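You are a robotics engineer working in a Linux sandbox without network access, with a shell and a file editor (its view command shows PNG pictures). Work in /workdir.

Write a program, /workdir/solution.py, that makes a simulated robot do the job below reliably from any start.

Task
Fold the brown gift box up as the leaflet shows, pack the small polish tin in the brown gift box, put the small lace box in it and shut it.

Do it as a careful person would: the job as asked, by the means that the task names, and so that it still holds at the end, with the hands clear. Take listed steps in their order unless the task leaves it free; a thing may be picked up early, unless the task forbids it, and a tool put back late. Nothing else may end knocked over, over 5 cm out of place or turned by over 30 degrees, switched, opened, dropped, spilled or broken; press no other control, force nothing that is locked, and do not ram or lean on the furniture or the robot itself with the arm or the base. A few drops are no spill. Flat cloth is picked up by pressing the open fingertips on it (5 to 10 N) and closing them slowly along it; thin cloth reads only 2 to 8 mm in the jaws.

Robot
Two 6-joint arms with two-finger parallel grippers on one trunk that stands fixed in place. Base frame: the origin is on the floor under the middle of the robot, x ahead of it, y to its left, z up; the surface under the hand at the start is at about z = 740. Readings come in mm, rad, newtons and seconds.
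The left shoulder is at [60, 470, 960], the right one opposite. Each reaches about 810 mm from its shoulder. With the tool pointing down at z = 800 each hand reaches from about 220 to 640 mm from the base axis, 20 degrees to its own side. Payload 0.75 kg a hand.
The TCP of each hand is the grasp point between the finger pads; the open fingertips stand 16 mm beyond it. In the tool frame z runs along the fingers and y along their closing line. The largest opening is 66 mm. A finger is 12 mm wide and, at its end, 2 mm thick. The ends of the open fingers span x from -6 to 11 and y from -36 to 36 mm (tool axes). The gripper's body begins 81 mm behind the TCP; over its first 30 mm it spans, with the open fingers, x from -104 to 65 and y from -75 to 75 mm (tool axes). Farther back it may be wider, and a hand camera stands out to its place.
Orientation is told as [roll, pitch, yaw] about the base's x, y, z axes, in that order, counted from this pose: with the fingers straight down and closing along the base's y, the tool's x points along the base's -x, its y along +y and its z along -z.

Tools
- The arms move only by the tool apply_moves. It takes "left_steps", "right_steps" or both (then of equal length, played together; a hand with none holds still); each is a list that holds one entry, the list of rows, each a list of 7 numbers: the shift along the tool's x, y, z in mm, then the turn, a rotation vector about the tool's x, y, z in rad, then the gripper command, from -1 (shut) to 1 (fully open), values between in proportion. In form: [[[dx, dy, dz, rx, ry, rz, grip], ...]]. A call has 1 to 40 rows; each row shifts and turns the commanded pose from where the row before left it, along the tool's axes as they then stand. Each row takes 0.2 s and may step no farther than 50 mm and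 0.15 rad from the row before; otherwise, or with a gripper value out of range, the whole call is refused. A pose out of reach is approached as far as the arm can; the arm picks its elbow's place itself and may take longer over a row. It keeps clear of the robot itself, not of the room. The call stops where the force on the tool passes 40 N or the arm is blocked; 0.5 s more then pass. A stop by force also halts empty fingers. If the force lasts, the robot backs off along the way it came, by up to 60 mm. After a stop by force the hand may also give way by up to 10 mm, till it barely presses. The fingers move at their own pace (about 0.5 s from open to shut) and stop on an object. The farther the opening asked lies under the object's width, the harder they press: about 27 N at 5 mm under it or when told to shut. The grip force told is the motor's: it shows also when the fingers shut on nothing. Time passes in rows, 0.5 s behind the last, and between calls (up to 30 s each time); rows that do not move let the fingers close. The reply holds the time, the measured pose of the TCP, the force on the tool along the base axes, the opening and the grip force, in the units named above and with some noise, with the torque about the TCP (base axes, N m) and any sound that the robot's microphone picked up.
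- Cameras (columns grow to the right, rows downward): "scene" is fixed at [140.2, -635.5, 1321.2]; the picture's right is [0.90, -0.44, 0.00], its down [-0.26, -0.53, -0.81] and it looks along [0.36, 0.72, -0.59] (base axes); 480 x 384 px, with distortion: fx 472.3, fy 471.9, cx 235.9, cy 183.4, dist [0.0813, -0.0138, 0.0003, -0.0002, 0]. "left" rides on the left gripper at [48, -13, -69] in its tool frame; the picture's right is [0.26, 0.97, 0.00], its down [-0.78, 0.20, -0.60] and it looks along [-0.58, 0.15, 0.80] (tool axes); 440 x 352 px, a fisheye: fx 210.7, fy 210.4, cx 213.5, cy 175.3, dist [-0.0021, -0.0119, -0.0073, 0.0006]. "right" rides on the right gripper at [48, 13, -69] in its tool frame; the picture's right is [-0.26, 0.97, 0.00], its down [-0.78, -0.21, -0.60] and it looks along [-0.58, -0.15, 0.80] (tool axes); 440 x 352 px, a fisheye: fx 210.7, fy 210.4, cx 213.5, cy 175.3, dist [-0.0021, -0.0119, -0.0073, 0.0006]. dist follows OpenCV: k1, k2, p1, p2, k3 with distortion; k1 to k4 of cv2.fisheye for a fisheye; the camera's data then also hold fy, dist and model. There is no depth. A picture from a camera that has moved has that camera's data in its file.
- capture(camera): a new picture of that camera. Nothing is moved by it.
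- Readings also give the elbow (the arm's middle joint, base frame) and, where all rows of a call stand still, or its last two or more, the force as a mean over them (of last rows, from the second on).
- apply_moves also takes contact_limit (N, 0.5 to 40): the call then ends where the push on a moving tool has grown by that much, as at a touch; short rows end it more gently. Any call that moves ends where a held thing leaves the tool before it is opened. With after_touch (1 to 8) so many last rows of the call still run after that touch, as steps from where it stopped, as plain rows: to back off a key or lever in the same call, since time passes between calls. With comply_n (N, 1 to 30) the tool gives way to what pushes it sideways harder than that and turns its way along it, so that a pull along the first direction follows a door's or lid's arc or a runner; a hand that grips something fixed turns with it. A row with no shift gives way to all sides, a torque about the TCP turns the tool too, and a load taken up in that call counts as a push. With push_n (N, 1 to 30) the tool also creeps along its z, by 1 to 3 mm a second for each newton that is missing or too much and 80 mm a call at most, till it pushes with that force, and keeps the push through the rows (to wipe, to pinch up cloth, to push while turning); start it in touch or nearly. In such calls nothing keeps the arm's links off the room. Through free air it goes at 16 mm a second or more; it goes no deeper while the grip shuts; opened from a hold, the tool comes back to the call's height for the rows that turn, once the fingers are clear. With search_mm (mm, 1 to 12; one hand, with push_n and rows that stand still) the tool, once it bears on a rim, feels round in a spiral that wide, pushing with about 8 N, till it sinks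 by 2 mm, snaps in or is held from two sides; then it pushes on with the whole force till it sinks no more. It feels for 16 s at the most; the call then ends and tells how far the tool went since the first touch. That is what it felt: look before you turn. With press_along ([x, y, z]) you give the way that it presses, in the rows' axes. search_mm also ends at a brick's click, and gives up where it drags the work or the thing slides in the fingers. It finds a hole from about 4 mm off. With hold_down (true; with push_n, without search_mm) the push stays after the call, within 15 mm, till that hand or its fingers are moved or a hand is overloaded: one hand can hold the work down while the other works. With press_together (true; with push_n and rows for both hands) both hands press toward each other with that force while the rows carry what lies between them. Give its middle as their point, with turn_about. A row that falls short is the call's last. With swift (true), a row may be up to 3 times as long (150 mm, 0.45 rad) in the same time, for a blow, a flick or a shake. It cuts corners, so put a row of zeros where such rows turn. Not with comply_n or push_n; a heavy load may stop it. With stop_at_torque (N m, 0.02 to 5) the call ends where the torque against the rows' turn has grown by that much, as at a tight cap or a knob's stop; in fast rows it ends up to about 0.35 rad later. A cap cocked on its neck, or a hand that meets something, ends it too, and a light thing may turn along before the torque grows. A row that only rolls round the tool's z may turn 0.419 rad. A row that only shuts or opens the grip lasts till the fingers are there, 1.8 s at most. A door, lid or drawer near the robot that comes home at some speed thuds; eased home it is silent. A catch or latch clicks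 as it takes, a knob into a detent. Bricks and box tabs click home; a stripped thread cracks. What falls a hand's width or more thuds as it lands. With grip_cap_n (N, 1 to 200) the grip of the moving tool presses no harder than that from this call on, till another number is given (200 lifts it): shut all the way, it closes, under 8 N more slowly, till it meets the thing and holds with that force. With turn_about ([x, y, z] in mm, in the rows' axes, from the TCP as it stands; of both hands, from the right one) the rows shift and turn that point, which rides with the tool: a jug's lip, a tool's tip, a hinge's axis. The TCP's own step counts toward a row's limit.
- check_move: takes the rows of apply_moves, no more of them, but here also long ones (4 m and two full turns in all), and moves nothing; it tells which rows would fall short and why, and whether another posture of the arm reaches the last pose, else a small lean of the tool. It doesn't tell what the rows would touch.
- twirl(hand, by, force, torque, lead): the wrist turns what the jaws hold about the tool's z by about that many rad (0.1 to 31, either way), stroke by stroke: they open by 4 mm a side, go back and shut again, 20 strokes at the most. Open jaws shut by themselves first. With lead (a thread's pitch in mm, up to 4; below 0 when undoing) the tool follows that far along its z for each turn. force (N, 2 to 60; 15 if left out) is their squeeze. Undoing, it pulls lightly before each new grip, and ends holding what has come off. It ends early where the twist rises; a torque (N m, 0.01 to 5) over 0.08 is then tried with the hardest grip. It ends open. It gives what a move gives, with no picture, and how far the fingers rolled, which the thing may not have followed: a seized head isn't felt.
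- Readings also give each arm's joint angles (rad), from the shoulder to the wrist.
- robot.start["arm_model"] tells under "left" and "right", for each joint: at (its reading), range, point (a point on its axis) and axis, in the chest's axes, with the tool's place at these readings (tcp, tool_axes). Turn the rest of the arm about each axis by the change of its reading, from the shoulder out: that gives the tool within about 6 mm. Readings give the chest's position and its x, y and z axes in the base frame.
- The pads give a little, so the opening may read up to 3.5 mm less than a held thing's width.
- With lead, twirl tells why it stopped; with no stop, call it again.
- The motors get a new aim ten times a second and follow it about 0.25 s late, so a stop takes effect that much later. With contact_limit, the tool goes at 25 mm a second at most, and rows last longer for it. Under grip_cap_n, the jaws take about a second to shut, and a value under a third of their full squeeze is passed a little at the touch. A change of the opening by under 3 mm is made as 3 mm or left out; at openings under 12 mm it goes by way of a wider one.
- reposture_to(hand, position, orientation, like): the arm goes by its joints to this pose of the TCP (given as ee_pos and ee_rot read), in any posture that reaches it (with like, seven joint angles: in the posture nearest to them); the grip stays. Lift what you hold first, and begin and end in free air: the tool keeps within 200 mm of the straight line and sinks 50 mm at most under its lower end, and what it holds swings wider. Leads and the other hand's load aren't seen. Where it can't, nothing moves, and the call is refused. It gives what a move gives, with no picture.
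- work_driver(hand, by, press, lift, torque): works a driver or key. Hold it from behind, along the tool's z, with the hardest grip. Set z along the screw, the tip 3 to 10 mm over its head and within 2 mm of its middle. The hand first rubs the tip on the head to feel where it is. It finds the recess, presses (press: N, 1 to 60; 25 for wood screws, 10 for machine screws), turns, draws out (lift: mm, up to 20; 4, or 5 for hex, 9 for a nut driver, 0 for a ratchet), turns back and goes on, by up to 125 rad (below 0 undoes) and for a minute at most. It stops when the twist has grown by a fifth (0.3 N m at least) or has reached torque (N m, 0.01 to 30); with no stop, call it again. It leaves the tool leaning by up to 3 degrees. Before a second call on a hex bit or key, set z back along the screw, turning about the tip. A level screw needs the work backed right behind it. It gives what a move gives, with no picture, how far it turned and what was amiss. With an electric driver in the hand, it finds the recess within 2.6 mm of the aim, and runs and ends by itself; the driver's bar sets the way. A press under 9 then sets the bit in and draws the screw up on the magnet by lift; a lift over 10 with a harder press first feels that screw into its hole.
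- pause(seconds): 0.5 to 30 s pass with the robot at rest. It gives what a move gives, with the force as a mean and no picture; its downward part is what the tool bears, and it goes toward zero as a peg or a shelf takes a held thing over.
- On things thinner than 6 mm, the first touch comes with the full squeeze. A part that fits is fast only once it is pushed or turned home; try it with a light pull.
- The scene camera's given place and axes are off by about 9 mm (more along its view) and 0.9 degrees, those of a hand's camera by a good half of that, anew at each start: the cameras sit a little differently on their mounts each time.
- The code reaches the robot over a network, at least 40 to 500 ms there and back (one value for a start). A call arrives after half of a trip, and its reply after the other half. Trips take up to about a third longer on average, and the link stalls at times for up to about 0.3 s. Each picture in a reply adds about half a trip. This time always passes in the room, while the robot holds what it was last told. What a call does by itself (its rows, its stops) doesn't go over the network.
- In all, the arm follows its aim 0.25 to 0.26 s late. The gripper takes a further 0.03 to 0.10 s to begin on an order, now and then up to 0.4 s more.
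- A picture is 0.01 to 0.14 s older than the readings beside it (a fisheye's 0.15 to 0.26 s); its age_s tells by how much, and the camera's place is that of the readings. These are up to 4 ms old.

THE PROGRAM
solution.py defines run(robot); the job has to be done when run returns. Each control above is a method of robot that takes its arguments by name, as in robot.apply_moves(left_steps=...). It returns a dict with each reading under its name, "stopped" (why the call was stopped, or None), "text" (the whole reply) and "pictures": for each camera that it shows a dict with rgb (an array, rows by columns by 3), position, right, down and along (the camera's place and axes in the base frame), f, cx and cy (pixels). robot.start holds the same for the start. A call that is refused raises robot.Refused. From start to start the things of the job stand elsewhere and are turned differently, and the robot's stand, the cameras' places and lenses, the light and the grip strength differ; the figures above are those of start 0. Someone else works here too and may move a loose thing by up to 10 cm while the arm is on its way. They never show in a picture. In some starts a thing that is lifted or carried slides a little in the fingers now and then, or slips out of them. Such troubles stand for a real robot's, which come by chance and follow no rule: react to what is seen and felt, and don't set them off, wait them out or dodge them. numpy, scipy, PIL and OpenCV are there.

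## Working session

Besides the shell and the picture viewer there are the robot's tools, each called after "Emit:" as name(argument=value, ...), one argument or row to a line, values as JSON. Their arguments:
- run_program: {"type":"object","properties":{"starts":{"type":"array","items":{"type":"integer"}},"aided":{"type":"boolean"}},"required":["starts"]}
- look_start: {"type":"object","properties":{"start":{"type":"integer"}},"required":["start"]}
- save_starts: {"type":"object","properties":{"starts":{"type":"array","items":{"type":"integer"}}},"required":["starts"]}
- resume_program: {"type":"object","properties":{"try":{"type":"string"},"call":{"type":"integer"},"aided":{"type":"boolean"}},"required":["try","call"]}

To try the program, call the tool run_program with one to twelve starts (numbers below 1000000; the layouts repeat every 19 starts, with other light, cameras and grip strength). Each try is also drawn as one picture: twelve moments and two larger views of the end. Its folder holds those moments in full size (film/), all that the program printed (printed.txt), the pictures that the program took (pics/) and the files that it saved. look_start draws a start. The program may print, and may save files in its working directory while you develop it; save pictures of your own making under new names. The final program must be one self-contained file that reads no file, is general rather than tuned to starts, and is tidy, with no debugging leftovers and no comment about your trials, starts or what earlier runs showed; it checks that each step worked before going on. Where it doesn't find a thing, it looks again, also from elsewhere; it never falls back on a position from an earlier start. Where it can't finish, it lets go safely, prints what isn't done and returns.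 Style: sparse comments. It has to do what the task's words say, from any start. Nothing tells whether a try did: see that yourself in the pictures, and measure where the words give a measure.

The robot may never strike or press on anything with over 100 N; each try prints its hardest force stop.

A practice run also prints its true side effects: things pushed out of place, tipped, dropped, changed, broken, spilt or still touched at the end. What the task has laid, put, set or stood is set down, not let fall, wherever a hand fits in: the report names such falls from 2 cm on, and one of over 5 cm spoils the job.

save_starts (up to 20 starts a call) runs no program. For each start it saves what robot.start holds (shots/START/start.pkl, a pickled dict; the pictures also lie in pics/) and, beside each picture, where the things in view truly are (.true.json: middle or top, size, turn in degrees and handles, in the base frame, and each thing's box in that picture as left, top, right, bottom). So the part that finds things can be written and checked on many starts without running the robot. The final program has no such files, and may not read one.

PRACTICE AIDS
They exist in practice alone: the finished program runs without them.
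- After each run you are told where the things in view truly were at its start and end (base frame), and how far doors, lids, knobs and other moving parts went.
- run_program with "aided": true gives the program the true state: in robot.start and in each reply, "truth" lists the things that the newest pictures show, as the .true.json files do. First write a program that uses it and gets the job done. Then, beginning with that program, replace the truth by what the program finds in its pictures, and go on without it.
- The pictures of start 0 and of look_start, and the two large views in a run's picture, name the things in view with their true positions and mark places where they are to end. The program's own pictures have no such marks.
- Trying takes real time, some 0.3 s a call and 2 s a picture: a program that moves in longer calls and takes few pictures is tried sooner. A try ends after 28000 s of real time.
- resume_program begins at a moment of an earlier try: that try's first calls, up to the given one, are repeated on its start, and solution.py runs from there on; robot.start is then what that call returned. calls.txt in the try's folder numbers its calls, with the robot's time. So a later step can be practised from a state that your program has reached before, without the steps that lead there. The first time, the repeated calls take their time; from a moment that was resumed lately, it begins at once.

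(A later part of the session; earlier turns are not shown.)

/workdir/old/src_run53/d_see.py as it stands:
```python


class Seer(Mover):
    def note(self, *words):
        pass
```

```bash
cd /workdir && cat src/d_see.py
```

```text
SPACING = 5.


def edge_samples():
    """Points along each panel's outline: panel, place, direction, and the crease they lie on, if any."""
    rows = []
    for k, (name, (_, at, axes, line)) in enumerate(PANELS.items()):
        for a, b in zip(line, np.roll(line, -1, 0)):
            length = norm(b - a)
            if length < 9:
                continue
            along = (b - a) / length
            out = np.cross(along, UP) * np.sign(np.cross(along, UP) @ (a - line.mean(0)))
            hinges = [i for i, (child, (parent, at, axes, _)) in enumerate(PANELS.items()) if parent and name in (child, parent)
                      and max(abs((a - at) @ axes[:, 1]), abs((b - at) @ axes[:, 1])) < .5]
            for t in np.linspace(3, length - 3, max(2, int(length / SPACING))):
                rows.append((k, a + along * t, along, out, hinges[0] if hinges else 0))
    return [np.array(column) for column in zip(*rows)]


OWNER, SPOT, ALONG, OUTWARD, HINGE = edge_samples()
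FACES = [(line[:, :2], np.cross(np.roll(line, -1, 0) - line, UP)[:, :2]) for *_, line in PANELS.values()]
FACES = [(n, (n * a).sum(1)) for a, n in ((a, n / norm(n, axis=1)[:, None] * np.sign((n * (a - a.mean(0))).sum(1))[:, None]) for a, n in FACES)]


def stacked(box):
    return [np.array(column) for column in zip(*box.frames().values())]


def seen_edges(box, eye):
    """The panels' edges that show from this place: panel, point and direction in the flat blank's frame."""
    Rs, ts = stacked(box)
    eyes = np.einsum('kji,kj->ki', Rs, eye - ts)
    side = np.sign(eyes[OWNER, 2])
    bend = np.tan(rad(np.clip([0] + [box[k] for k in CREASES], -100, 100)) / 2)[HINGE]
    face = SPOT + CARD / 2 * side[:, None] * (UP - OUTWARD * bend[:, None])
    sight = eyes[OWNER] - SPOT
    sight /= norm(sight, axis=1)[:, None]
    cut = (HINGE == 0) & ((sight * OUTWARD).sum(1) > .45)
    keep = (HINGE == 0) | (abs(bend) > .25)
    index = np.r_[np.flatnonzero(keep), np.flatnonzero(cut)]
    spots = np.r_[face[keep], (SPOT - CARD / 2 * side[:, None] * UP)[cut]]
    world = np.einsum('nij,nj->ni', Rs[OWNER[index]], spots) + ts[OWNER[index]]
    shows = world[:, 2] > TABLE + 1
    for k, (normals, limits) in enumerate(FACES):
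        local = (world - ts[k]) @ Rs[k]
        ray = eyes[k] - local
        share = (np.sign(eyes[k, 2]) * CARD * .3 - local[:, 2]) / np.where(abs(ray[:, 2]) < 1e-6, 1e-6, ray[:, 2])
        hit = (local + share[:, None] * ray)[:, :2]
        shows &= ~((share > 0) & (share < 1) & (hit @ normals.T < limits + .3).all(1) & (OWNER[index] != k))
    return OWNER[index][shows], spots[shows], ALONG[index][shows]


def blur(image, sigma):
    return cv2.GaussianBlur(image, (0, 0), sigma)


def sample(image, u):
    """An image's values at complex pixel places, nought outside."""
    flat = u.reshape(-1, u.shape[-1])
    values = cv2.remap(image, flat.real.astype(np.float32), flat.imag.astype(np.float32), cv2.INTER_LINEAR)
    return values.reshape(u.shape + image.shape[2:])


class View:
    """A picture and where it was taken from. Pixel places are complex numbers."""

    def __init__(self, picture):
        self.picture, self.rgb = picture, blur(np.asarray(picture['rgb'], np.float32), .6)
        u, _, vt = np.linalg.svd(np.column_stack([picture[k] for k in ('right', 'down', 'along')]))
        self.R, self.p = u @ vt, np.array(picture['position'], float)
        red, green, blue = np.moveaxis(self.rgb, -1, 0)
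        dark = cv2.morphologyEx(np.uint8((abs(red - blue) < 22 + 18 * (blue > red)) & (green < 100)), cv2.MORPH_OPEN, np.ones((4, 4)))
        labels = cv2.connectedComponents(dark)[1]
        self.robot = cv2.dilate(dark * np.isin(labels, np.r_[labels[0], labels[-1], labels[:, 0], labels[:, -1]]), np.ones((5, 5))) > 0
        self.clear = np.float32(cv2.dilate(dark, np.ones((7, 7))) == 0)
        log = np.log(self.rgb + 30)
        self.light, self.hue = log @ np.float32([.3, .5, .2]), blur(log @ np.float32([-1, 2, -1]), .9)
        self.yellow = log[..., 1] - log[..., 2]
        tensor = sum((cv2.Scharr(c, -1, 1, 0) + 1j * cv2.Scharr(c, -1, 0, 1)) ** 2 for c in (self.light / 32, self.hue / 14))
        size = np.sqrt(abs(tensor))
        tensor *= self.clear * 2 / (size + blur(size, 2.5) + .02) ** 2
        self.edges = {0: np.dstack([tensor.real, tensor.imag]).astype(np.float32)}

    def project(self, points, pose=None):
        c, d = self.picture, self.picture['dist']
        R, p = pose or (self.R, self.p)
        x, y, z = np.moveaxis(np.float32((points - p) @ R) if np.size(points) > 3e4 else (points - p) @ R, -1, 0)
        r = np.sqrt(x * x + y * y) + 1e-9
        if c['model'] == 'fisheye':
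            t, last = np.minimum(np.arctan2(r, z), 1.5), d[2] + d[3]
        else:
            t, last = np.minimum(r / np.maximum(z, 1e-3), 1.4), d[4]
        scale = t * (1 + t * t * (float(d[0]) + t * t * (float(d[1]) + t * t * float(last)))) / r
        return c['cx'] + c['f'] * x * scale + 1j * (c['cy'] + c['fy'] * y * scale)

    def response(self, u, along, sigma):
        """How much of an edge that runs this way there is at these pixels: about 1 at the most."""
        if sigma not in self.edges:
            self.edges[sigma] = (blur(self.edges[0], sigma) - blur(self.edges[0], 3 * sigma)) * np.hypot(1, sigma) * 1.7
        across = -(along / (abs(along) + 1e-9)) ** 2
        values = sample(self.edges[sigma], u)
        return values[..., 0] * across.real + values[..., 1] * across.imag

    def support(self, points, steps, sigma, shifts=None):
        """The length in pixels of these edges that the picture bears out, less a share of all that it could."""
        u = self.project(points)
        along = self.project(points + steps) - u
        if shifts is not None:
            u = self.project(points + shifts[:, None])
        return (self.response(u, along, sigma) - .1 * sample(self.clear, u)) @ np.minimum(abs(along), 6)

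    def match(self, points, steps, reach):
        """For each edge point its normal, the nearest edge in the picture along that, and a weight."""
        u = self.project(points)
        along = self.project(points + steps) - u
        normal, s = 1j * along / (abs(along) + 1e-9), np.arange(-reach - .5, reach + .6, .5)
        profile = self.response(u[:, None] + normal[:, None] * s, along[:, None], 0)
        a, b, c = profile[:, :-2], profile[:, 1:-1], profile[:, 2:]
        merit = np.where((b >= a) & (b > c), b, 0) * np.exp(-.7 * (s[1:-1] / reach) ** 2)
        i, k = np.arange(len(u)), merit.argmax(1)
        offset = s[k + 1] + .25 * (a - c)[i, k] / np.minimum((a - 2 * b + c)[i, k], -1e-6)
        weight = np.clip(merit[i, k] * 2 - .2, 0, 1) * np.minimum(abs(along) / 4, 1)
        return normal, u + normal * np.where(weight > 0, offset, 0), weight


def solve(errors, x, prior, spread, weight, scale, rounds=3):
    """Robust least squares on pixel errors, with each unknown drawn toward its prior."""
    for _ in range(rounds):
        e = errors(x)
        J = np.stack([(errors(x + step) - e) * 100 for step in np.diag(np.minimum(spread, 5) / 100)], 1)
        J *= spread / np.minimum(spread, 5)
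        w = weight / (1 + (e / scale) ** 2) ** 1.5 / (scale + 1) ** 2
        x = x - spread * np.linalg.solve(J.T @ (J * w[:, None]) + np.eye(len(x)), J.T @ (w * e) + (x - prior) / spread)
    return x


def placed(box, edges):
    owner, spots, along = edges
    Rs, ts = stacked(box)
    return np.einsum('nij,nj->ni', Rs[owner], spots) + ts[owner], np.einsum('nij,nj->ni', Rs[owner], along) * SPACING


def outline(box, view):
    return placed(box, seen_edges(box, view.p))


def support(views, box, sigma):
    return sum(view.support(*outline(box, view), sigma) for view in views)


def slide(views, box, reach, swing, step):
    """The places on the table, within reach and swing of the box's own, that the pictures bear out best."""
    shifts = grid(*[np.arange(-reach, reach + 1, step)] * 2, [0])
    turns = np.arange(-swing, swing + .1, step * .4)
    centre, scores = box.at([0, 0, 0]), 0
    for view in views:
        points, steps = [a[::int(step / 2)] for a in outline(box, view)]
        scores += np.array([view.support((points - centre) @ S.T + centre, steps @ S.T, step * .4, shifts)
                            for S in turn(2, rad(turns))]) if len(points) else np.zeros((len(turns), len(shifts)))
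    found = []
    for _ in range(4):
        i, k = np.unravel_index(scores.argmax(), scores.shape)
        found.append(box.but({'x': box['x'] + shifts[k, 0], 'y': box['y'] + shifts[k, 1], 'yaw': box['yaw'] + turns[i]}))
        scores[np.ix_(abs(turns - turns[i]) < step * 1.3, norm(shifts - shifts[k], axis=1) < step * 3)] = -np.inf
    return found


def refine(views, box, prior, spread, reaches=(5, 3, 2)):
    keys = list(spread)
    for reach in reaches:
        edges = [seen_edges(box, view.p) for view in views]
        matches = [view.match(*placed(box, e), reach) for view, e in zip(views, edges)]
        normal, target, weight = map(np.concatenate, zip(*matches))

        def errors(x):
            Rs, ts = stacked(box.but(dict(zip(keys, x))))
            u = [view.project(np.einsum('nij,nj->ni', Rs[owner], spots) + ts[owner]) for view, (owner, spots, _) in zip(views, edges)]
            return ((np.concatenate(u) - target) / normal).real

        x = solve(errors, *(np.array([b[k] for k in keys], float) for b in (box, prior, spread)), weight, reach * .35, 2)
        box = box.but(dict(zip(keys, x)))
    return box


def agreement(views, box):
    """Of the edges that should show: the share that does, and their length in pixels."""
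    found = length = 1e-3
    for view in views:
        points, steps = outline(box, view)
        u = view.project(points)
        share = np.minimum(abs(view.project(points + steps) - u), 6) * sample(view.clear, u)
        _, target, weight = view.match(points, steps, 2)
        found, length = found + share @ ((weight > .1) & (abs(target - u) < 1.5)), length + share.sum()
    return found / length, length


def track(views, prior, loose, reach=24, swing=8):
    """The box as the pictures show it; loose gives the range of each angle that may have changed much."""
    spread = {'x': 50, 'y': 50, 'yaw': 20, 'z': .2, 'rock': .2, 'roll': .2, **{k: 3 for k in CREASES}, **{k: 30 for k in loose}}

    def merit(box, sigma=1):
        return support(views, box, sigma) - sum(min(abs(box[k] - prior[k]) * .7, 20) for k in loose)

    def best_of(boxes, reaches):
        return max((refine(views, box, prior, spread, reaches) for box in boxes), key=merit)

    box = best_of(slide(views, prior, reach, swing, 4 if reach < 40 else 8), (4, 2) if reach < 40 else (7, 4, 2))
    for _ in range(3):
        before = merit(box)
        for name, (low, high) in loose.items():
            angles = np.arange(low, high + 1, 3 if name in CREASES else 1)
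            scores = np.r_[-np.inf, [merit(box.but({name: a}), 1.5) for a in angles], -np.inf]
            peaks = [i for i in np.argsort(-scores[1:-1]) if scores[i + 1] >= max(scores[i], scores[i + 2])]
            box = max(box, best_of([box.but({name: angles[i]}) for i in peaks[:3]], (3, 2)), key=merit)
        box = max(box, best_of(slide(views, box, 6, 1.6, 2)[:2], (2, 2)), key=merit)
        if merit(box) < before + 8:
            break
    return refine(views, box, prior, spread, (2,))


def aligned(view, edges, reaches):
    """The camera pose at which the picture fits these edges, with its support."""
    R, p, x = view.R, view.p, np.zeros(6)
    points, steps = edges
    pivot = points.mean(0)

    def pose(x):
        return from_vec(x[3:]) @ R, pivot + from_vec(x[3:]) @ (p - pivot) + x[:3]

    for reach in reaches:
        view.R, view.p = pose(x)
        normal, target, weight = view.match(points, steps, reach)
        x = solve(lambda x: ((view.project(points, pose(x)) - target) / normal).real, x, 0 * x,
                  np.repeat([20, .04], 3), weight, reach * .35)
    view.R, view.p = pose(x)
    score = view.support(points, steps, 1)
    view.R, view.p = R, p
    return score, pose(x)


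CELL = 5
FLOOR_PLAN = grid(range(100, 1000, CELL), range(-750, 750, CELL), [TABLE + CARD]).reshape(180, 300, 3)


def find_blank(view):
    """The flat blank anywhere on the table, or None. The view's pose is made to fit it."""
    u = view.project(FLOOR_PLAN)
    seen = sample(view.clear, u)
    cardlike = sample(np.clip(view.hue, -.12, .12) / .06 + view.yellow / .25 + view.light / .6, u)
    cardlike -= np.median(cardlike[seen > .5])
    guesses = []
    for yaw in range(0, 360, 6):
        shape = np.zeros((141, 141), np.float32)
        for *_, line in PANELS.values():
            cv2.fillPoly(shape, [np.int32(np.round(line @ turn(2, rad(yaw)).T / CELL + 70))[:, 1::-1]], 1)
        near = blur(shape, 5)
        sums = [[cv2.filter2D(seen * cardlike ** k, -1, kernel / kernel.sum(), borderType=cv2.BORDER_CONSTANT) for k in range(3)]
                for kernel in (shape * (1.3 - near), near * (1 - shape))]
        (inner, spread), (outer, _) = [(b / (a + .02), c / (a + .02) - (b / (a + .02)) ** 2) for a, b, c in sums]
        merit = (inner - outer) / np.sqrt(abs(spread) + .2) * np.sqrt(abs(sums[0][0] * sums[1][0]))
        k = np.unravel_index(merit.argmax(), merit.shape)
        guesses.append((merit[k], Box(*FLOOR_PLAN[k][:2], yaw)))
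    results = []
    for _, box in sorted(guesses, key=lambda guess: -guess[0])[:8]:
        results.append((*aligned(view, outline(box, view), (18, 12, 8, 5, 3, 2)), box))
    view.score, (view.R, view.p), box = max(results, key=lambda result: result[0])
    return box if view.score > 70 and agreement([view], box)[0] > .7 else None


def on_board(flat):
    return np.c_[flat[:, 0], .45 * flat[:, 1] - 96, .89 * flat[:, 1]]


def find_leaflet(views, near, reach=480):
    """Blocks that cover the white board which leans on its stand near this place."""
    rim = np.r_[grid((-210, 210), range(30, 290, 48)), grid(range(-180, 181, 60), (0, 297))]
    outward = np.r_[grid((-1, 1), np.zeros(6)), grid(np.zeros(7), (-1, 1))]
    whites = [np.dstack([blur(view.rgb[..., 2], 1) / np.percentile(view.rgb[..., 2], 99.5), view.clear]) for view in views]
    yaws = np.arange(0, 360, 6)
    for reach, step, margin in ((reach, 24, 18), (30, 5, 7)):
        places = near + grid(*[np.arange(-reach, reach + 1, step)] * 2, [0])
        points = on_board(np.r_[rim - margin * outward, rim + margin * outward])
        scores = np.zeros((len(yaws), len(places)))
        for (i, S), (view, white) in itertools.product(enumerate(turn(2, rad(yaws))), zip(views, whites)):
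            inner, outer = np.split(sample(white, view.project(points @ S.T + places[:, None])), 2, 1)
            contrast = np.clip(inner[..., 0] - outer[..., 0], -.1, .25) + np.minimum(inner[..., 0] - .7, 0)
            scores[i] += (contrast * inner[..., 1] * outer[..., 1]).mean(1)
        i, k = np.unravel_index((scores * np.exp(-norm(places - near, axis=1) / 900)).argmax(), scores.shape)
< truncated lines 292-314 >
...) > .8]


def inside(rims, points):
    return np.min([limit - points @ normal for normal, limit in rims] + [999 + 0 * points[..., 0]], 0)


ROUND = turn(2, rad(np.arange(0, 180, 20)))[:, :, 0]
# Half of each thing's rim, the normals there, and its height.
SHAPES = {'tin': (27 * ROUND, ROUND, 19.),
          'lace box': (np.r_[grid([37.5], (-14, 0, 14), [0]), grid(range(-30, 31, 12), [21], [0])], np.eye(3)[[0] * 3 + [1] * 6], 18.)}


def find_thing(views, name, near, reach, blocks, rims, ruled_out=()):
    """The middle of the foot of the tin or the lace box, its axes, and each picture's support for them."""
    rim, outward, height = SHAPES[name]
    rim, outward = np.r_[rim, -rim], np.r_[outward, -outward]
    warmth = [np.where(view.robot, np.nan, view.rgb[..., 0] - view.rgb[..., 2]) for view in views]
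    masks = [np.log(abs(w) / 12 + 1) * 1.6 if name == 'tin' else np.clip(w, -60, 0) / 35 for w in warmth]
    origin, yaws = near, np.arange(0, 1 if name == 'tin' else 180, 20)
    for reach, step in ((reach, 7), (7, 1)):
        places = near + grid(*[np.arange(-reach, reach + 1, step)] * 2, [0])
        allowed = np.min([inside(rims, places)] + [norm(places - p, axis=1) - 30 for p in ruled_out], 0)
        places = places[allowed >= min(allowed.max(), -step)]
        scores = np.zeros((len(yaws), len(places), len(views)))
        shows = [distance_to(blocks, places + (view.p - places) * np.linspace(.02, .8, 8)[:, None, None]).min(0) > 18 for view in views]
        for (i, S), (k, view) in itertools.product(enumerate(turn(2, rad(yaws))), enumerate(views)):
            normals, margin = outward @ S.T, np.clip(norm(view.p - near) / 55, step + 2, 9)
            points = places[:, None] + rim @ S.T + ((view.p - places) @ normals.T < 27)[..., None] * height * UP
            inner, outer = (sample(masks[k], view.project(points + m * normals)) for m in (-margin, margin))
            scores[i, :, k] = np.minimum(*np.split(np.tanh(np.nan_to_num(outer - inner)), 2, 1)).mean(1) * shows[k]
        i, k = np.unravel_index(((np.maximum(scores, 0) ** 3).sum(2) / (1 + norm(places - origin, axis=1) / 500)).argmax(), scores.shape[:2])
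        near, S, yaws = places[k], turn(2, rad(yaws[i])), yaws[i] + np.arange(-15, 16, 1.5) if len(yaws) > 1 else yaws
    return near, S, scores[i, k]


def carried(view, box, to_box):
    """Moves a view along with the box that it was fitted to."""
    S = to_box.axes() @ box.axes().T
    view.R, view.p = S @ view.R, S @ (view.p - box.at([0, 0, 0])) + to_box.at([0, 0, 0])
    return view


class Seer(Mover):
    def __init__(self, robot):
        super().__init__(robot)
        self.box, self.mount, self.errors = None, {}, {h: np.zeros(12) for h in HANDS}
        for hand, arm in self.arm.items():
            view, (p, R) = View(robot.start['pictures'][hand]), arm.pose(arm.q)
            self.mount[hand] = R.T @ view.R, R.T @ (view.p - p)

    def camera(self, hand, q, errors):
        """A hand camera's true pose; errors are the joints' offsets and the mount's shift and turn."""
        p, R = self.arm[hand].pose(q + errors[:6])
        return R @ from_vec(errors[9:]) @ self.mount[hand][0], p + R @ (self.mount[hand][1] + errors[6:9])

    def view(self, camera, picture=None):
        view = View(picture or self.robot.capture(camera=camera)['pictures'][camera])
        view.camera = camera
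        if camera in HANDS:
            R = view.R @ self.mount[camera][0].T
            view.q = self.arm[camera].solve(view.p - R @ self.mount[camera][1], R)[0]
            view.R, view.p = self.camera(camera, view.q, self.errors[camera])
        return view

    def survey(self):
        """Finds the blank and the leaflet roughly, if need be from other places high above the table."""
        views = [self.view(*item) for item in self.robot.start['pictures'].items()]
        for hand, arm in self.arm.items():
            self.anchor(hand)
        for heading in (30, 0, 60, -30, None):
            found = [(view, box) for view in views for box in [find_blank(view)] if box]
            if found and max(view.score for view, _ in found) > 110 or heading is None:
                break
            for hand, side in zip(HANDS, (-1, 1)):
                p = self.arm[hand].shoulder + turn(2, rad(side * heading)) @ [340, 0, 110]
                self.travel(hand, p, aim(side * heading, 10), WIDE, [block((0, -900, 0), (900, 900, 1020))])
            views = [self.view(camera) for camera in ('scene', *HANDS)]
        if not found:
            raise Trouble('the flat box is nowhere to be seen')
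        self.box = max(found, key=lambda item: item[0].score)[1]
        self.leaflet = find_leaflet([carried(view, box, self.box) for view, box in found], self.box.at([0, 0, 0]))

    def vantages(self, hand, count, seed):
        """Poses as unlike each other as may be, from which the hand's camera sees the blank."""
        arm, target = self.arm[hand], self.box.at([0, 50, 0])
        heading = deg(np.arctan2(*(target - arm.shoulder)[1::-1]))
        c = np.random.default_rng(seed).uniform((-40, -15, -35, -100, 230), (40, 40, 35, 100, 360), (3000, 5))
        Rs = aim(heading + c[:, 0], *c[:, 1:4].T)
        Rm, pm = self.mount[hand]
        sight = Rs @ Rm @ unit([0, -.3, 1])
        ps = target - sight * c[:, 4:] - Rs @ pm
        q, spare = arm.solve(ps, Rs)[:2]
        room = clearance(arm.balls(ps, Rs, WIDE), self.fixtures(), self.balls_of(OTHER[hand]), 0)
        good = np.flatnonzero((spare > 25) & (room > 60) & (ps[:, 2] > TABLE + 120) & (sight[:, 2] < -.66) & (abs(q[:, 3]) < 1.1))
        if len(good) < count:
            raise Trouble(f'the {hand} hand cannot get a look at the box')
        q = q[good] * (4, 2, 2, 1.5, 1.5, .6)
        chosen = [norm(q - q.mean(0), axis=1).argmax()]
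        while len(chosen) < count:
            chosen.append(norm(q[:, None] - q[chosen], axis=2).min(1).argmax())
        return [(ps[good[i]], Rs[good[i]]) for i in sorted(chosen, key=lambda i: q[i, 5])]

    def calibrate(self, seed):
        """Learns both arms' joint offsets and camera mounts from pictures of the flat blank."""
        views = []
        for hand in HANDS:
            for p, R in self.vantages(hand, 8, seed):
                self.travel(hand, p, R, WIDE, [block((0, -900, 0), (900, 900, TABLE + 90))], rest=2)
                view = self.view(hand)
                box = find_blank(view)
                if box:
                    views.append(carried(view, box, self.box))
            self.home(hand)
        return self.adjust(views)

    def adjust(self, views):
        keys = ['x', 'y', 'yaw', *CREASES]
        spread = np.r_[50, 50, 10, [.7] * len(CREASES), np.tile([.01, .01, .01, .035, .035, .06] + [5] * 3 + [.008] * 3, 2)]
        x = prior = np.r_[[self.box[k] for k in keys], np.zeros(24)]
        for scales in ((30, 10, 3, 1), (1, .6)):
            edges = [seen_edges(self.box, view.p) for view in views]
            normal, target, weight = map(np.concatenate, zip(*[view.match(*placed(self.box, e), 2) for view, e in zip(views, edges)]))

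            def errors(x):
                self.box, self.errors = self.box.but(dict(zip(keys, x))), dict(zip(HANDS, np.split(x[len(keys):], 2)))
                (Rs, ts), u = stacked(self.box), []
                for view, (owner, spots, _) in zip(views, edges):
                    view.R, view.p = self.camera(view.camera, view.q, self.errors[view.camera])
                    u.append(view.project(np.einsum('nij,nj->ni', Rs[owner], spots) + ts[owner]))
                return ((np.concatenate(u) - target) / normal).real

            for scale in scales:
                x = solve(errors, x, prior, spread, weight * .3, scale)
            errors(x)
        for hand in HANDS:
            self.arm[hand].offset = self.errors[hand][:6]
        return [view for view in views if agreement([view], self.box)[0] > .7]

    def get_bearings(self):
        """Calibrates the arms and finds the blank, the leaflet, the table's edges and the things to pack."""
        self.survey()
        for seed in range(3):
            views = self.calibrate(seed)
            self.note('calibrated', len(views), *[(deg(e[:6]), e[6:9]) for e in self.errors.values()])  # dev
            if min(sum(view.camera == h for view in views) for h in HANDS) >= 6:
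                break
            self.look()
        else:
            raise Trouble('the pictures of the flat box do not agree')
        self.margin = 13
        self.leaflet = find_leaflet(views, self.leaflet[0][1] * [1, 1, 0] + TABLE * UP, 72) if self.leaflet else \
            find_leaflet(views, self.box.at([0, 0, 0]))
        self.rims = find_rims(views, self.box, self.leaflet)
        for name in ('lace box', 'tin'):
            self.locate(name, self.box.at([0, -280, 0]), views)

    def peer(self, target, distance, unlike=()):
        """A picture from above a place, by the hand that gets there best and from a new side."""
        def plan(hand):
            heading = deg(np.arctan2(*(target - self.arm[hand].shoulder)[1::-1]))
            c = grid((0, 25, -25), range(-20, 41, 10), (0, 20, -20), (0, 40, 90))
            Rs, (Rm, pm) = aim(heading + c[:, 0], c[:, 1], c[:, 2]), self.mount[hand]
            sight = Rs @ Rm @ unit([0, -.4, 1])
            ps = target - sight * (distance + c[:, 3:]) - Rs @ pm
            liking = abs(c[:, 0]) / 25 + 12 * (1 + sight[:, 2]) + c[:, 3] / 40 + sum(3 * (sight @ other > .95) for other in unlike)
            i, cost = self.choose(hand, ps[:, None], Rs, WIDE, liking, self.box.blocks(), self.balls_of(OTHER[hand]))
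            return dict(p=ps[i], R=Rs[i], cost=cost + norm(ps[i] - self.arm[hand].shoulder) / 200)

        hand, best = self.cheapest(plan)
        self.travel(hand, best['p'], best['R'], WIDE, self.box.blocks(), rest=2)
        return self.view(hand)

    @staticmethod
    def cheapest(planner, *options):
        """The hand whose plan costs less, and that plan."""
        plans = []
        for hand, *choice in itertools.product(HANDS, *options):
            with contextlib.suppress(Blocked):
                plans.append((hand, planner(hand, *choice)))
        if not plans:
            raise Blocked('neither hand gets there')
        return min(plans, key=lambda item: item[1]['cost'])

    def locate(self, name, near, views=()):
        """Looks over the table, nearest places first, till two pictures from different sides agree on the thing."""
        views, checked = list(views), []
        targets = sorted(grid((330, 480), range(-450, 451, 180), [TABLE]), key=lambda p: norm(p - near))
        targets = [p for p in [near, *targets] if inside(self.rims, p) > -60]
        while len(checked) < 12:
            blocks = self.leaflet + self.box.blocks(['base'])
            ruled_out = [p for p in checked if sum(norm(p - other) < 30 for other in checked) > 1]
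            place, S, scores = find_thing(views, name, near, 420, blocks, self.rims, ruled_out) if views else (near, None, np.zeros(1))
            self.note('locate', name, place, np.sort(scores)[-3:].round(2).tolist())  # dev
            sights = [unit(place - view.p) for view, score in zip(views, scores) if score > .6]
            if scores.max() > .72 and any(a @ b < .97 for a in sights for b in sights):
                self.things[name] = self.grounded(place), S
                return
            with contextlib.suppress(Blocked):
                if scores.max() > (.62 if targets else .35):
                    checked.append(place)
                    views.append(self.peer(place, 240, sights))
                elif targets:
                    views.append(self.peer(targets.pop(0), 310))
                else:
                    break
        raise Trouble(f'the {name} is nowhere to be seen')

    def grounded(self, place):
        local = (place - self.box.at([0, 0, 0])) @ self.box.axes()
        return np.r_[place[:2], TABLE + CARD * (abs(local[:2]) < (86, 66)).all()]

    def home(self, *hands, aside=0):
        """The hands go to where their cameras see the box; one that is hemmed in waits for the other."""
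        centre, queue = self.box.at([0, 30, 0]), list(hands)
        for turns, hand in enumerate(queue):
            span = (centre - self.arm[hand].shoulder) * [1, 1, 0]
            c = grid(np.array([0, 12, -12, 24, -24]) + aside * np.sign(span[1]), (22, 32), (0, 40, 80, 130), (0, 50))
            Rs = aim(deg(np.arctan2(span[1], span[0])) + c[:, 0], c[:, 1])
            ps = centre + Rs[:, :, 1] @ turn(2, rad(90)).T * (170 + c[:, 2:3]) + (220 + c[:, 3:]) * UP
            liking = abs(c[:, 0] - c[0, 0]) / 12 + (c[:, 1] - 22) / 8 + c[:, 2] / 30 + c[:, 3] / 40
            try:
                i, _ = self.choose(hand, ps[:, None], Rs, WIDE, liking, self.box.blocks(), self.balls_of(OTHER[hand]))
                self.travel(hand, ps[i], Rs[i], WIDE, self.box.blocks(), rest=1)
            except Blocked:
                if turns or len(hands) < 2:
                    raise
                queue.append(hand)

    def fit(self, views, guesses, loose, *wide):
        box = max((track(views, guess, loose, *wide) for guess in guesses), key=lambda box: support(views, box, 1))
        self.note('fit', len(views), wide, '%.2f %d' % agreement(views, box), support(views, box, 1).round(), box=box)  # dev
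        return box, agreement(views, box)[0]

    def look(self, loose=None, others=()):
        """Finds the box again. In doubt, the hands look from other sides too, and the search is widened."""
        loose, guesses = loose or {}, [self.box, *others]
        views = [self.view(h) for h in HANDS]
        box, share = self.fit(views, guesses, loose)
        if share < .62:
            box, share = max((box, share), self.fit(views, guesses, loose, 120, 36), key=lambda item: item[1])
        if share < .62 or any(abs(box[k] - self.box[k]) > 14 for k in loose if 'ear' not in k or self.box[k] > 45):
            self.box = box if share > .62 else self.box
            for hand in HANDS:
                with contextlib.suppress(Blocked):
                    self.home(hand, aside=-50)
                    views.append(self.view(hand))
                    self.home(hand)
            box, share = self.fit(views, [box, *guesses], loose)
            if share < .58:
                box, share = self.fit(views, [box, *guesses], {**{k: (box[k] - 40, box[k] + 40) for k in CREASES}, **loose}, 160, 60)
        if share < .5:
            raise Trouble('the box is not to be made out')
        self.box = box

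    def glance(self, hand, loose=None):
        """Finds the box by one picture, where it should be or else farther off."""
        views = [self.view(hand)]
        box, share = self.fit(views, [self.box], loose or {})
        if share < .55:
            box, share = max((box, share), self.fit(views, [self.box], loose or {}, 120, 36), key=lambda item: item[1])
        if share < .5:
            raise Trouble('the box is not where it was')
        self.box = box
```

```bash
cd /workdir && sed -n 288,318p src/d_see.py; for k in 4 7 10 6 9 11 13; do echo "=== $k"; grep -a -E "locate|calibrated|leaflet" runs/057_start$k/log.txt | head -12 | cut -c1-200; done
```

```text
            inner, outer = np.split(sample(white, view.project(points @ S.T + places[:, None])), 2, 1)
            contrast = np.clip(inner[..., 0] - outer[..., 0], -.1, .25) + np.minimum(inner[..., 0] - .7, 0)
            scores[i] += (contrast * inner[..., 1] * outer[..., 1]).mean(1)
        i, k = np.unravel_index((scores * np.exp(-norm(places - near, axis=1) / 900)).argmax(), scores.shape)
        near, S, yaws = places[k], turn(2, rad(yaws[i])), yaws[i] + np.arange(-6, 7)
    if scores.max() < .05:
        return []
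    return [block((-212, -98, 0), (212, 98, 12), S, near), block((-212, 0, 0), (212, 98, 180), S, near),
            block((-212, 0, 0), (212, 40, 300), S @ turn(0, -rad(27)), near - 98 * S[:, 1])]


def find_rims(views, box, leaflet):
    """The table's near edge and its end, each as outward normal and offset."""
    places = box.at([0, 0, 0]) + grid(*[np.arange(-480, 481, 4)] * 2, [0]).reshape(241, 241, 3)
    slope, count = 0, 1
    for view in views:
        u = view.project(places)
        seen = cv2.erode(sample(view.clear, u), np.ones((3, 3))) * (norm(places - view.p, axis=-1) < 650)
        slope += np.clip(np.gradient(sample(view.yellow - view.hue, u)), -.04, .04) * seen
        count += seen
    slope *= (distance_to(box.blocks(), places) > 8) * (distance_to(leaflet, places) > 30) / count
    normals = turn(2, rad(np.arange(360)))[:, :, 0]
    lines = np.array([np.bincount(np.int32((places - places[120, 120]) @ n / 4 + 200.5).ravel(),
                                  -(slope[0] * n[0] + slope[1] * n[1]).ravel(), 400)[215:300] for n in normals])
    near = (lines.max(1) * (normals[:, 0] < -.3)).argmax()
    end = max((near + 90) % 360, near - 90, key=lambda i: lines[i].max())
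    return [(normals[i], normals[i] @ places[120, 120] + 60 + 4 * lines[i].argmax()) for i in (near, end) if lines[i].max() > .8]


def inside(rims, points):
    return np.min([limit - points @ normal for normal, limit in rims] + [999 + 0 * points[..., 0]], 0)
=== 4
37 calibrated 16 (array([-0.4,  0.1, -0.4,  1.8,  0.2,  1.2]), array([ 0.9, -3.4,  7.8])) (array([-0.4,  0.1,  0.3,  2. , -0.6,  0.5]), array([ 1.5,  2.8, -5.2])) Le[ 0 -3  4] | x=420 y=23 yaw=204
37 locate lace box [483.7 240.1 740. ] [0.86, 0.93, 0.93] Le[ 0 -3  4] | #15 true [484. 240. 749.] yaw -116.0
37 locate tin [377.7 324.1 740. ] [0.05, 0.76, 0.86] Le[ 0 -3  4] | #15 true [380. 321. 749.] yaw -64.0
39 locate tin [378.7 324.1 740. ] [0.4, 0.77, 0.86] Re[ 1 -1  4] | #16 true [380. 321. 749.] yaw -64.0
41 locate tin [481.7 476.1 740. ] [0.11, 0.57, 0.59] Re[ 1 -1  4] | #17 true [380. 321. 749.] yaw -64.0
43 locate tin [482.7 477.1 740. ] [0.52, 0.57, 0.58] Re[ 0 -2  5] | #18 true [380. 321. 749.] yaw -64.0
45 locate tin [482.7 477.1 740. ] [0.57, 0.58, 0.63] Re[ 0 -2  5] | #19 true [380. 321. 749.] yaw -64.0
47 locate tin [465.7 452.1 740. ] [0.21, 0.25, 0.8] Re[ 0 -2  6] | #20 true [380. 321. 749.] yaw -64.0
49 locate tin [465.7 452.1 740. ] [0.21, 0.25, 0.8] Re[ 0 -2  7] | #21 true [380. 321. 749.] yaw -64.0
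51 locate tin [430.7 537.1 740. ] [0.46, 0.46, 0.48] Re[ 0 -2  7] | #22 true [380. 321. 749.] yaw -64.0
53 locate tin [430.7 537.1 740. ] [0.46, 0.46, 0.48] Re[ 0 -2  7] | #23 true [380. 321. 749.] yaw -64.0
55 locate tin [430.7 537.1 740. ] [0.46, 0.46, 0.48] Re[ 0 -2  8] | #24 true [380. 321. 749.] yaw -64.0
=== 7
36 calibrated 16 (array([-0.5, -0. , -0.2,  2.7, -0.9, -4.1]), array([-1.2, -0.2, -6.4])) (array([ 1. , -0.1,  0. , -2.6, -0.3,  0.7]), array([-2.7, -2.4, -3.2])) | x=437 y=40 yaw=203
36 locate lace box [567.6 232.1 740. ] [0.93, 0.93, 0.94] | #15 true [566. 232. 749.] yaw -99.0
36 locate tin [384.6 275.1 740. ] [0.23, 0.23, 0.64] | #15 true [378. 273. 749.] yaw -73.0
38 locate tin [384.6 273.1 740. ] [0.1, 0.6, 0.9] | #16 true [378. 273. 749.] yaw -73.0
40 locate tin [483.6 481.1 740. ] [0.0, 0.0, 0.53] Re[1 0 4] | #17 true [378. 273. 749.] yaw -73.0
42 locate tin [481.6 471.1 740. ] [0.21, 0.28, 0.57] Re[ 1 -1  4] | #18 true [378. 273. 749.] yaw -73.0
44 locate tin [485.6 473.1 740. ] [0.24, 0.53, 0.62] Re[ 1 -1  5] | #19 true [378. 273. 749.] yaw -73.0
46 locate tin [477.6 466.1 740. ] [0.42, 0.51, 0.54] Re[ 1 -1  5] | #20 true [378. 273. 749.] yaw -73.0
48 locate tin [477.6 466.1 740. ] [0.42, 0.51, 0.54] Re[ 1 -1  6] | #21 true [378. 273. 749.] yaw -73.0
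50 locate tin [477.6 466.1 740. ] [0.42, 0.51, 0.54] Re[ 1 -1  7] | #22 true [378. 273. 749.] yaw -73.0
52 locate tin [468.6 454.1 740. ] [0.26, 0.27, 0.85] Re[ 1 -1  7] | #23 true [378. 273. 749.] yaw -73.0
54 locate tin [470.6 436.1 740. ] [0.12, 0.12, 0.56] Re[ 1 -1  7] | #24 true [378. 273. 749.] yaw -73.0
=== 10
39 calibrated 16 (array([-0.9, -0.1,  0.1,  1.9,  1.5, -1.3]), array([1.4, 1.5, 0.4])) (array([-1.8,  0.4, -0.3,  3.9, -0.2,  1.3]), array([-2.7,  2.1,  8.5])) | x=430 y=29 yaw=194
39 locate lace box [471.2 318.7 740. ] [0.89, 0.91, 0.94] | #15 true [478. 315. 749.] yaw -120.0
39 locate tin [355.2 324.7 740. ] [0.0, 0.01, 0.84] | #15 true [361. 319. 749.] yaw -104.0
41 locate tin [356.2 321.7 740. ] [0.0, 0.59, 0.91] | #16 true [361. 319. 749.] yaw -104.0
43 locate tin [433.2 545.7 740. ] [0.23, 0.23, 0.24] | #17 true [361. 319. 749.] yaw -104.0
45 locate tin [430.2 545.7 740. ] [0.2, 0.24, 0.47] | #18 true [361. 319. 749.] yaw -104.0
47 locate tin [426.2 546.7 740. ] [0.2, 0.44, 0.49] | #19 true [361. 319. 749.] yaw -104.0
49 locate tin [425.2 545.7 740. ] [0.44, 0.44, 0.54] | #20 true [361. 319. 749.] yaw -104.0
51 locate tin [424.2 545.7 740. ] [0.43, 0.43, 0.55] | #21 true [361. 319. 749.] yaw -104.0
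53 locate tin [459.2 458.7 740. ] [0.27, 0.33, 0.83] Re[2 0 3] | #22 true [361. 319. 749.] yaw -104.0
55 locate tin [421.2 543.7 740. ] [0.32, 0.43, 0.61] Re[2 0 4] | #23 true [361. 319. 749.] yaw -104.0
57 locate tin [421.2 543.7 740. ] [0.32, 0.43, 0.61] Re[2 0 4] | #24 true [361. 319. 749.] yaw -104.0
=== 6
38 calibrated 13 (array([ 0.7,  0.5, -0.1, -2.1,  0.4,  0.9]), array([-5.9, -1.9,  9.9])) (array([-0.6,  0.2, -0.2,  1.4,  1.6,  0.6]), array([3.7, 0.5, 3.1])) Le[ 0 -1 -6] | x=440 yaw=143
74 calibrated 16 (array([ 0.8,  0.5, -0.1, -2.1,  0.5,  0.6]), array([-6.7, -1. , 12. ])) (array([-0.4,  0.3, -0.3,  1.4,  1.6,  0.4]), array([3.4, 1.3, 2.5])) Le[ 1 -3  4] | 
74 locate lace box [549.5 216.  740. ] [0.87, 0.89, 0.93] Le[ 1 -3  4] | #33 true [555. 215. 749.] yaw -98.0
74 locate tin [560.5 473.  740. ] [0.0, 0.0, 0.68] Le[ 1 -3  4] | #33 true [395. 284. 749.] yaw -99.0
76 locate tin [560.5 473.  740. ] [0.0, 0.0, 0.68] | #34 true [395. 284. 749.] yaw -99.0
78 locate tin [512.5 405.  740. ] [0.27, 0.29, 0.34] | #35 true [395. 284. 749.] yaw -99.0
80 locate tin [512.5 405.  740. ] [0.27, 0.29, 0.34] | #36 true [395. 284. 749.] yaw -99.0
82 locate tin [391.5 282.  740. ] [0.0, 0.06, 0.94] | #37 true [395. 284. 749.] yaw -99.0
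84 locate tin [391.5 284.  740. ] [0.12, 0.82, 0.92] | #38 true [395. 284. 749.] yaw -99.0
leaflet [742. -28. 746.] rims [-304, 328]
400 locate tin [392.5 284.  740. ] [0.0] Re[-3  7 -1] | #78 true [453. 228. 749.] yaw -100.0
402 locate tin [450.5 230.  740. ] [0.75] Le[2 3 0] Re[-3  6  0] | #79 true [453. 228. 749.] yaw -100.0
=== 9
36 calibrated 12 (array([ 0.8,  0.1, -0.2, -2.4, -0.5,  3.2]), array([-1.2, -0.6,  4.9])) (array([-0.3, -0.1, -0. ,  0.5, -0.3, -0.2]), array([-7.1, -2.2,  2. ])) | x=385 y=43 yaw=192
72 calibrated 16 (array([ 0.8,  0.4, -0.4, -2.4, -0.3,  2.7]), array([-0.7, -0.4,  2.4])) (array([-0.3, -0.1, -0. ,  0.5, -0.2, -0.6]), array([-7.3, -1.7,  2.3])) Le[ 0 -3  4] | 
72 locate lace box [489.1 260.  740. ] [0.89, 0.91, 0.93] Le[ 0 -3  4] | #33 true [488. 260. 749.] yaw -112.0
72 locate tin [509.1 518.  740. ] [0.0, 0.29, 0.62] Le[ 0 -3  4] | #33 true [360. 317. 749.] yaw -43.0
74 locate tin [460.1 451.  740. ] [0.17, 0.19, 0.61] | #34 true [360. 317. 749.] yaw -43.0
76 locate tin [359.1 319.  740. ] [0.05, 0.07, 0.9] | #35 true [360. 317. 749.] yaw -43.0
78 locate tin [360.1 318.  740. ] [0.03, 0.9, 0.95] | #36 true [360. 317. 749.] yaw -43.0
leaflet [712.  88. 746.] rims [-257, 266]
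=== 11
37 calibrated 16 (array([-0.2,  0. , -0.1,  0.8,  1. ,  0.8]), array([ 0.6, -4.7, -3.6])) (array([ 0.6, -0. ,  0.4, -1.7, -0.1,  3.5]), array([-1. , -4.2,  3. ])) Le[-3  3 -1] | x=445 y=28 yaw=153
37 locate lace box [531.9 286.6 740. ] [0.92, 0.93, 0.94] Le[-3  3 -1] | #15 true [537. 282. 749.] yaw -76.0
37 locate tin [560.9 475.6 740. ] [0.0, 0.2, 0.68] Le[-3  3 -1] | #15 true [405. 280. 749.] yaw -75.0
39 locate tin [560.9 475.6 740. ] [0.0, 0.2, 0.68] Re[ 0 -1  4] | #16 true [405. 280. 749.] yaw -75.0
41 locate tin [504.9 393.6 740. ] [0.09, 0.66, 0.67] Re[ 0 -1  5] | #17 true [405. 280. 749.] yaw -75.0
43 locate tin [515.9 409.6 740. ] [0.25, 0.27, 0.73] Re[ 0 -1  5] | #18 true [405. 280. 749.] yaw -75.0
45 locate tin [604.9 396.6 740. ] [0.09, 0.1, 0.64] Re[ 0 -1  6] | #19 true [405. 280. 749.] yaw -75.0
47 locate tin [605.9 408.6 740. ] [0.19, 0.5, 0.53] Re[ 0 -1  6] | #20 true [405. 280. 749.] yaw -75.0
49 locate tin [605.9 409.6 740. ] [0.36, 0.48, 0.55] Re[ 0 -1  6] | #21 true [405. 280. 749.] yaw -75.0
51 locate tin [605.9 409.6 740. ] [0.36, 0.48, 0.55] Re[ 0 -1  7] | #22 true [405. 280. 749.] yaw -75.0
53 locate tin [605.9 408.6 740. ] [0.48, 0.5, 0.53] Re[ 0 -1  7] | #23 true [405. 280. 749.] yaw -75.0
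55 locate tin [605.9 408.6 740. ] [0.48, 0.5, 0.53] Re[ 0 -1  7] | #24 true [405. 280. 749.] yaw -75.0
=== 13
36 calibrated 16 (array([-0.1,  0.1,  0. ,  1. , -0.5,  5. ]), array([ 3.8, -1.3,  0.6])) (array([ 0.6, -0. ,  0.3, -0.8,  0.5,  3.4]), array([ 1. , -3.3, -3.1])) Le[ 0  3 -3] | x=486 y=26 yaw=181
36 locate lace box [503.1 319.6 740. ] [0.71, 0.79, 0.84] Le[ 0  3 -3] | #15 true [501. 317. 749.] yaw -102.0
36 locate tin [491.1 542.6 740. ] [0.0, 0.0, 0.53] Le[ 0  3 -3] | #15 true [333. 327. 749.] yaw -91.0
38 locate tin [432.1 540.6 740. ] [0.0, 0.13, 0.6] | #16 true [333. 327. 749.] yaw -91.0
40 locate tin [432.1 541.6 740. ] [0.13, 0.59, 0.59] | #17 true [333. 327. 749.] yaw -91.0
42 locate tin [432.1 540.6 740. ] [0.47, 0.54, 0.6] | #18 true [333. 327. 749.] yaw -91.0
44 locate tin [433.1 541.6 740. ] [0.41, 0.57, 0.59] | #19 true [333. 327. 749.] yaw -91.0
46 locate tin [333.1 326.6 740. ] [0.0, 0.83, 0.87] Re[ 1 -1  4] | #20 true [333. 327. 749.] yaw -91.0
leaflet [736.  28. 746.] rims [-258, 276]
385 locate lace box [502.1 316.6 740. ] [0.0] Le[ 1  1 -4] Re[ 1  1 -3] | #66 true [499. 319. 749.] yaw -101.0
387 locate lace box [502.1 316.6 740. ] [0.94] | #67 true [499. 319. 749.] yaw -101.0
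389 locate lace box [502.1 316.6 740. ] [0.94, 0.94] Le[ 0  3 -6] | #68 true [499. 319. 749.] yaw -101.0
```

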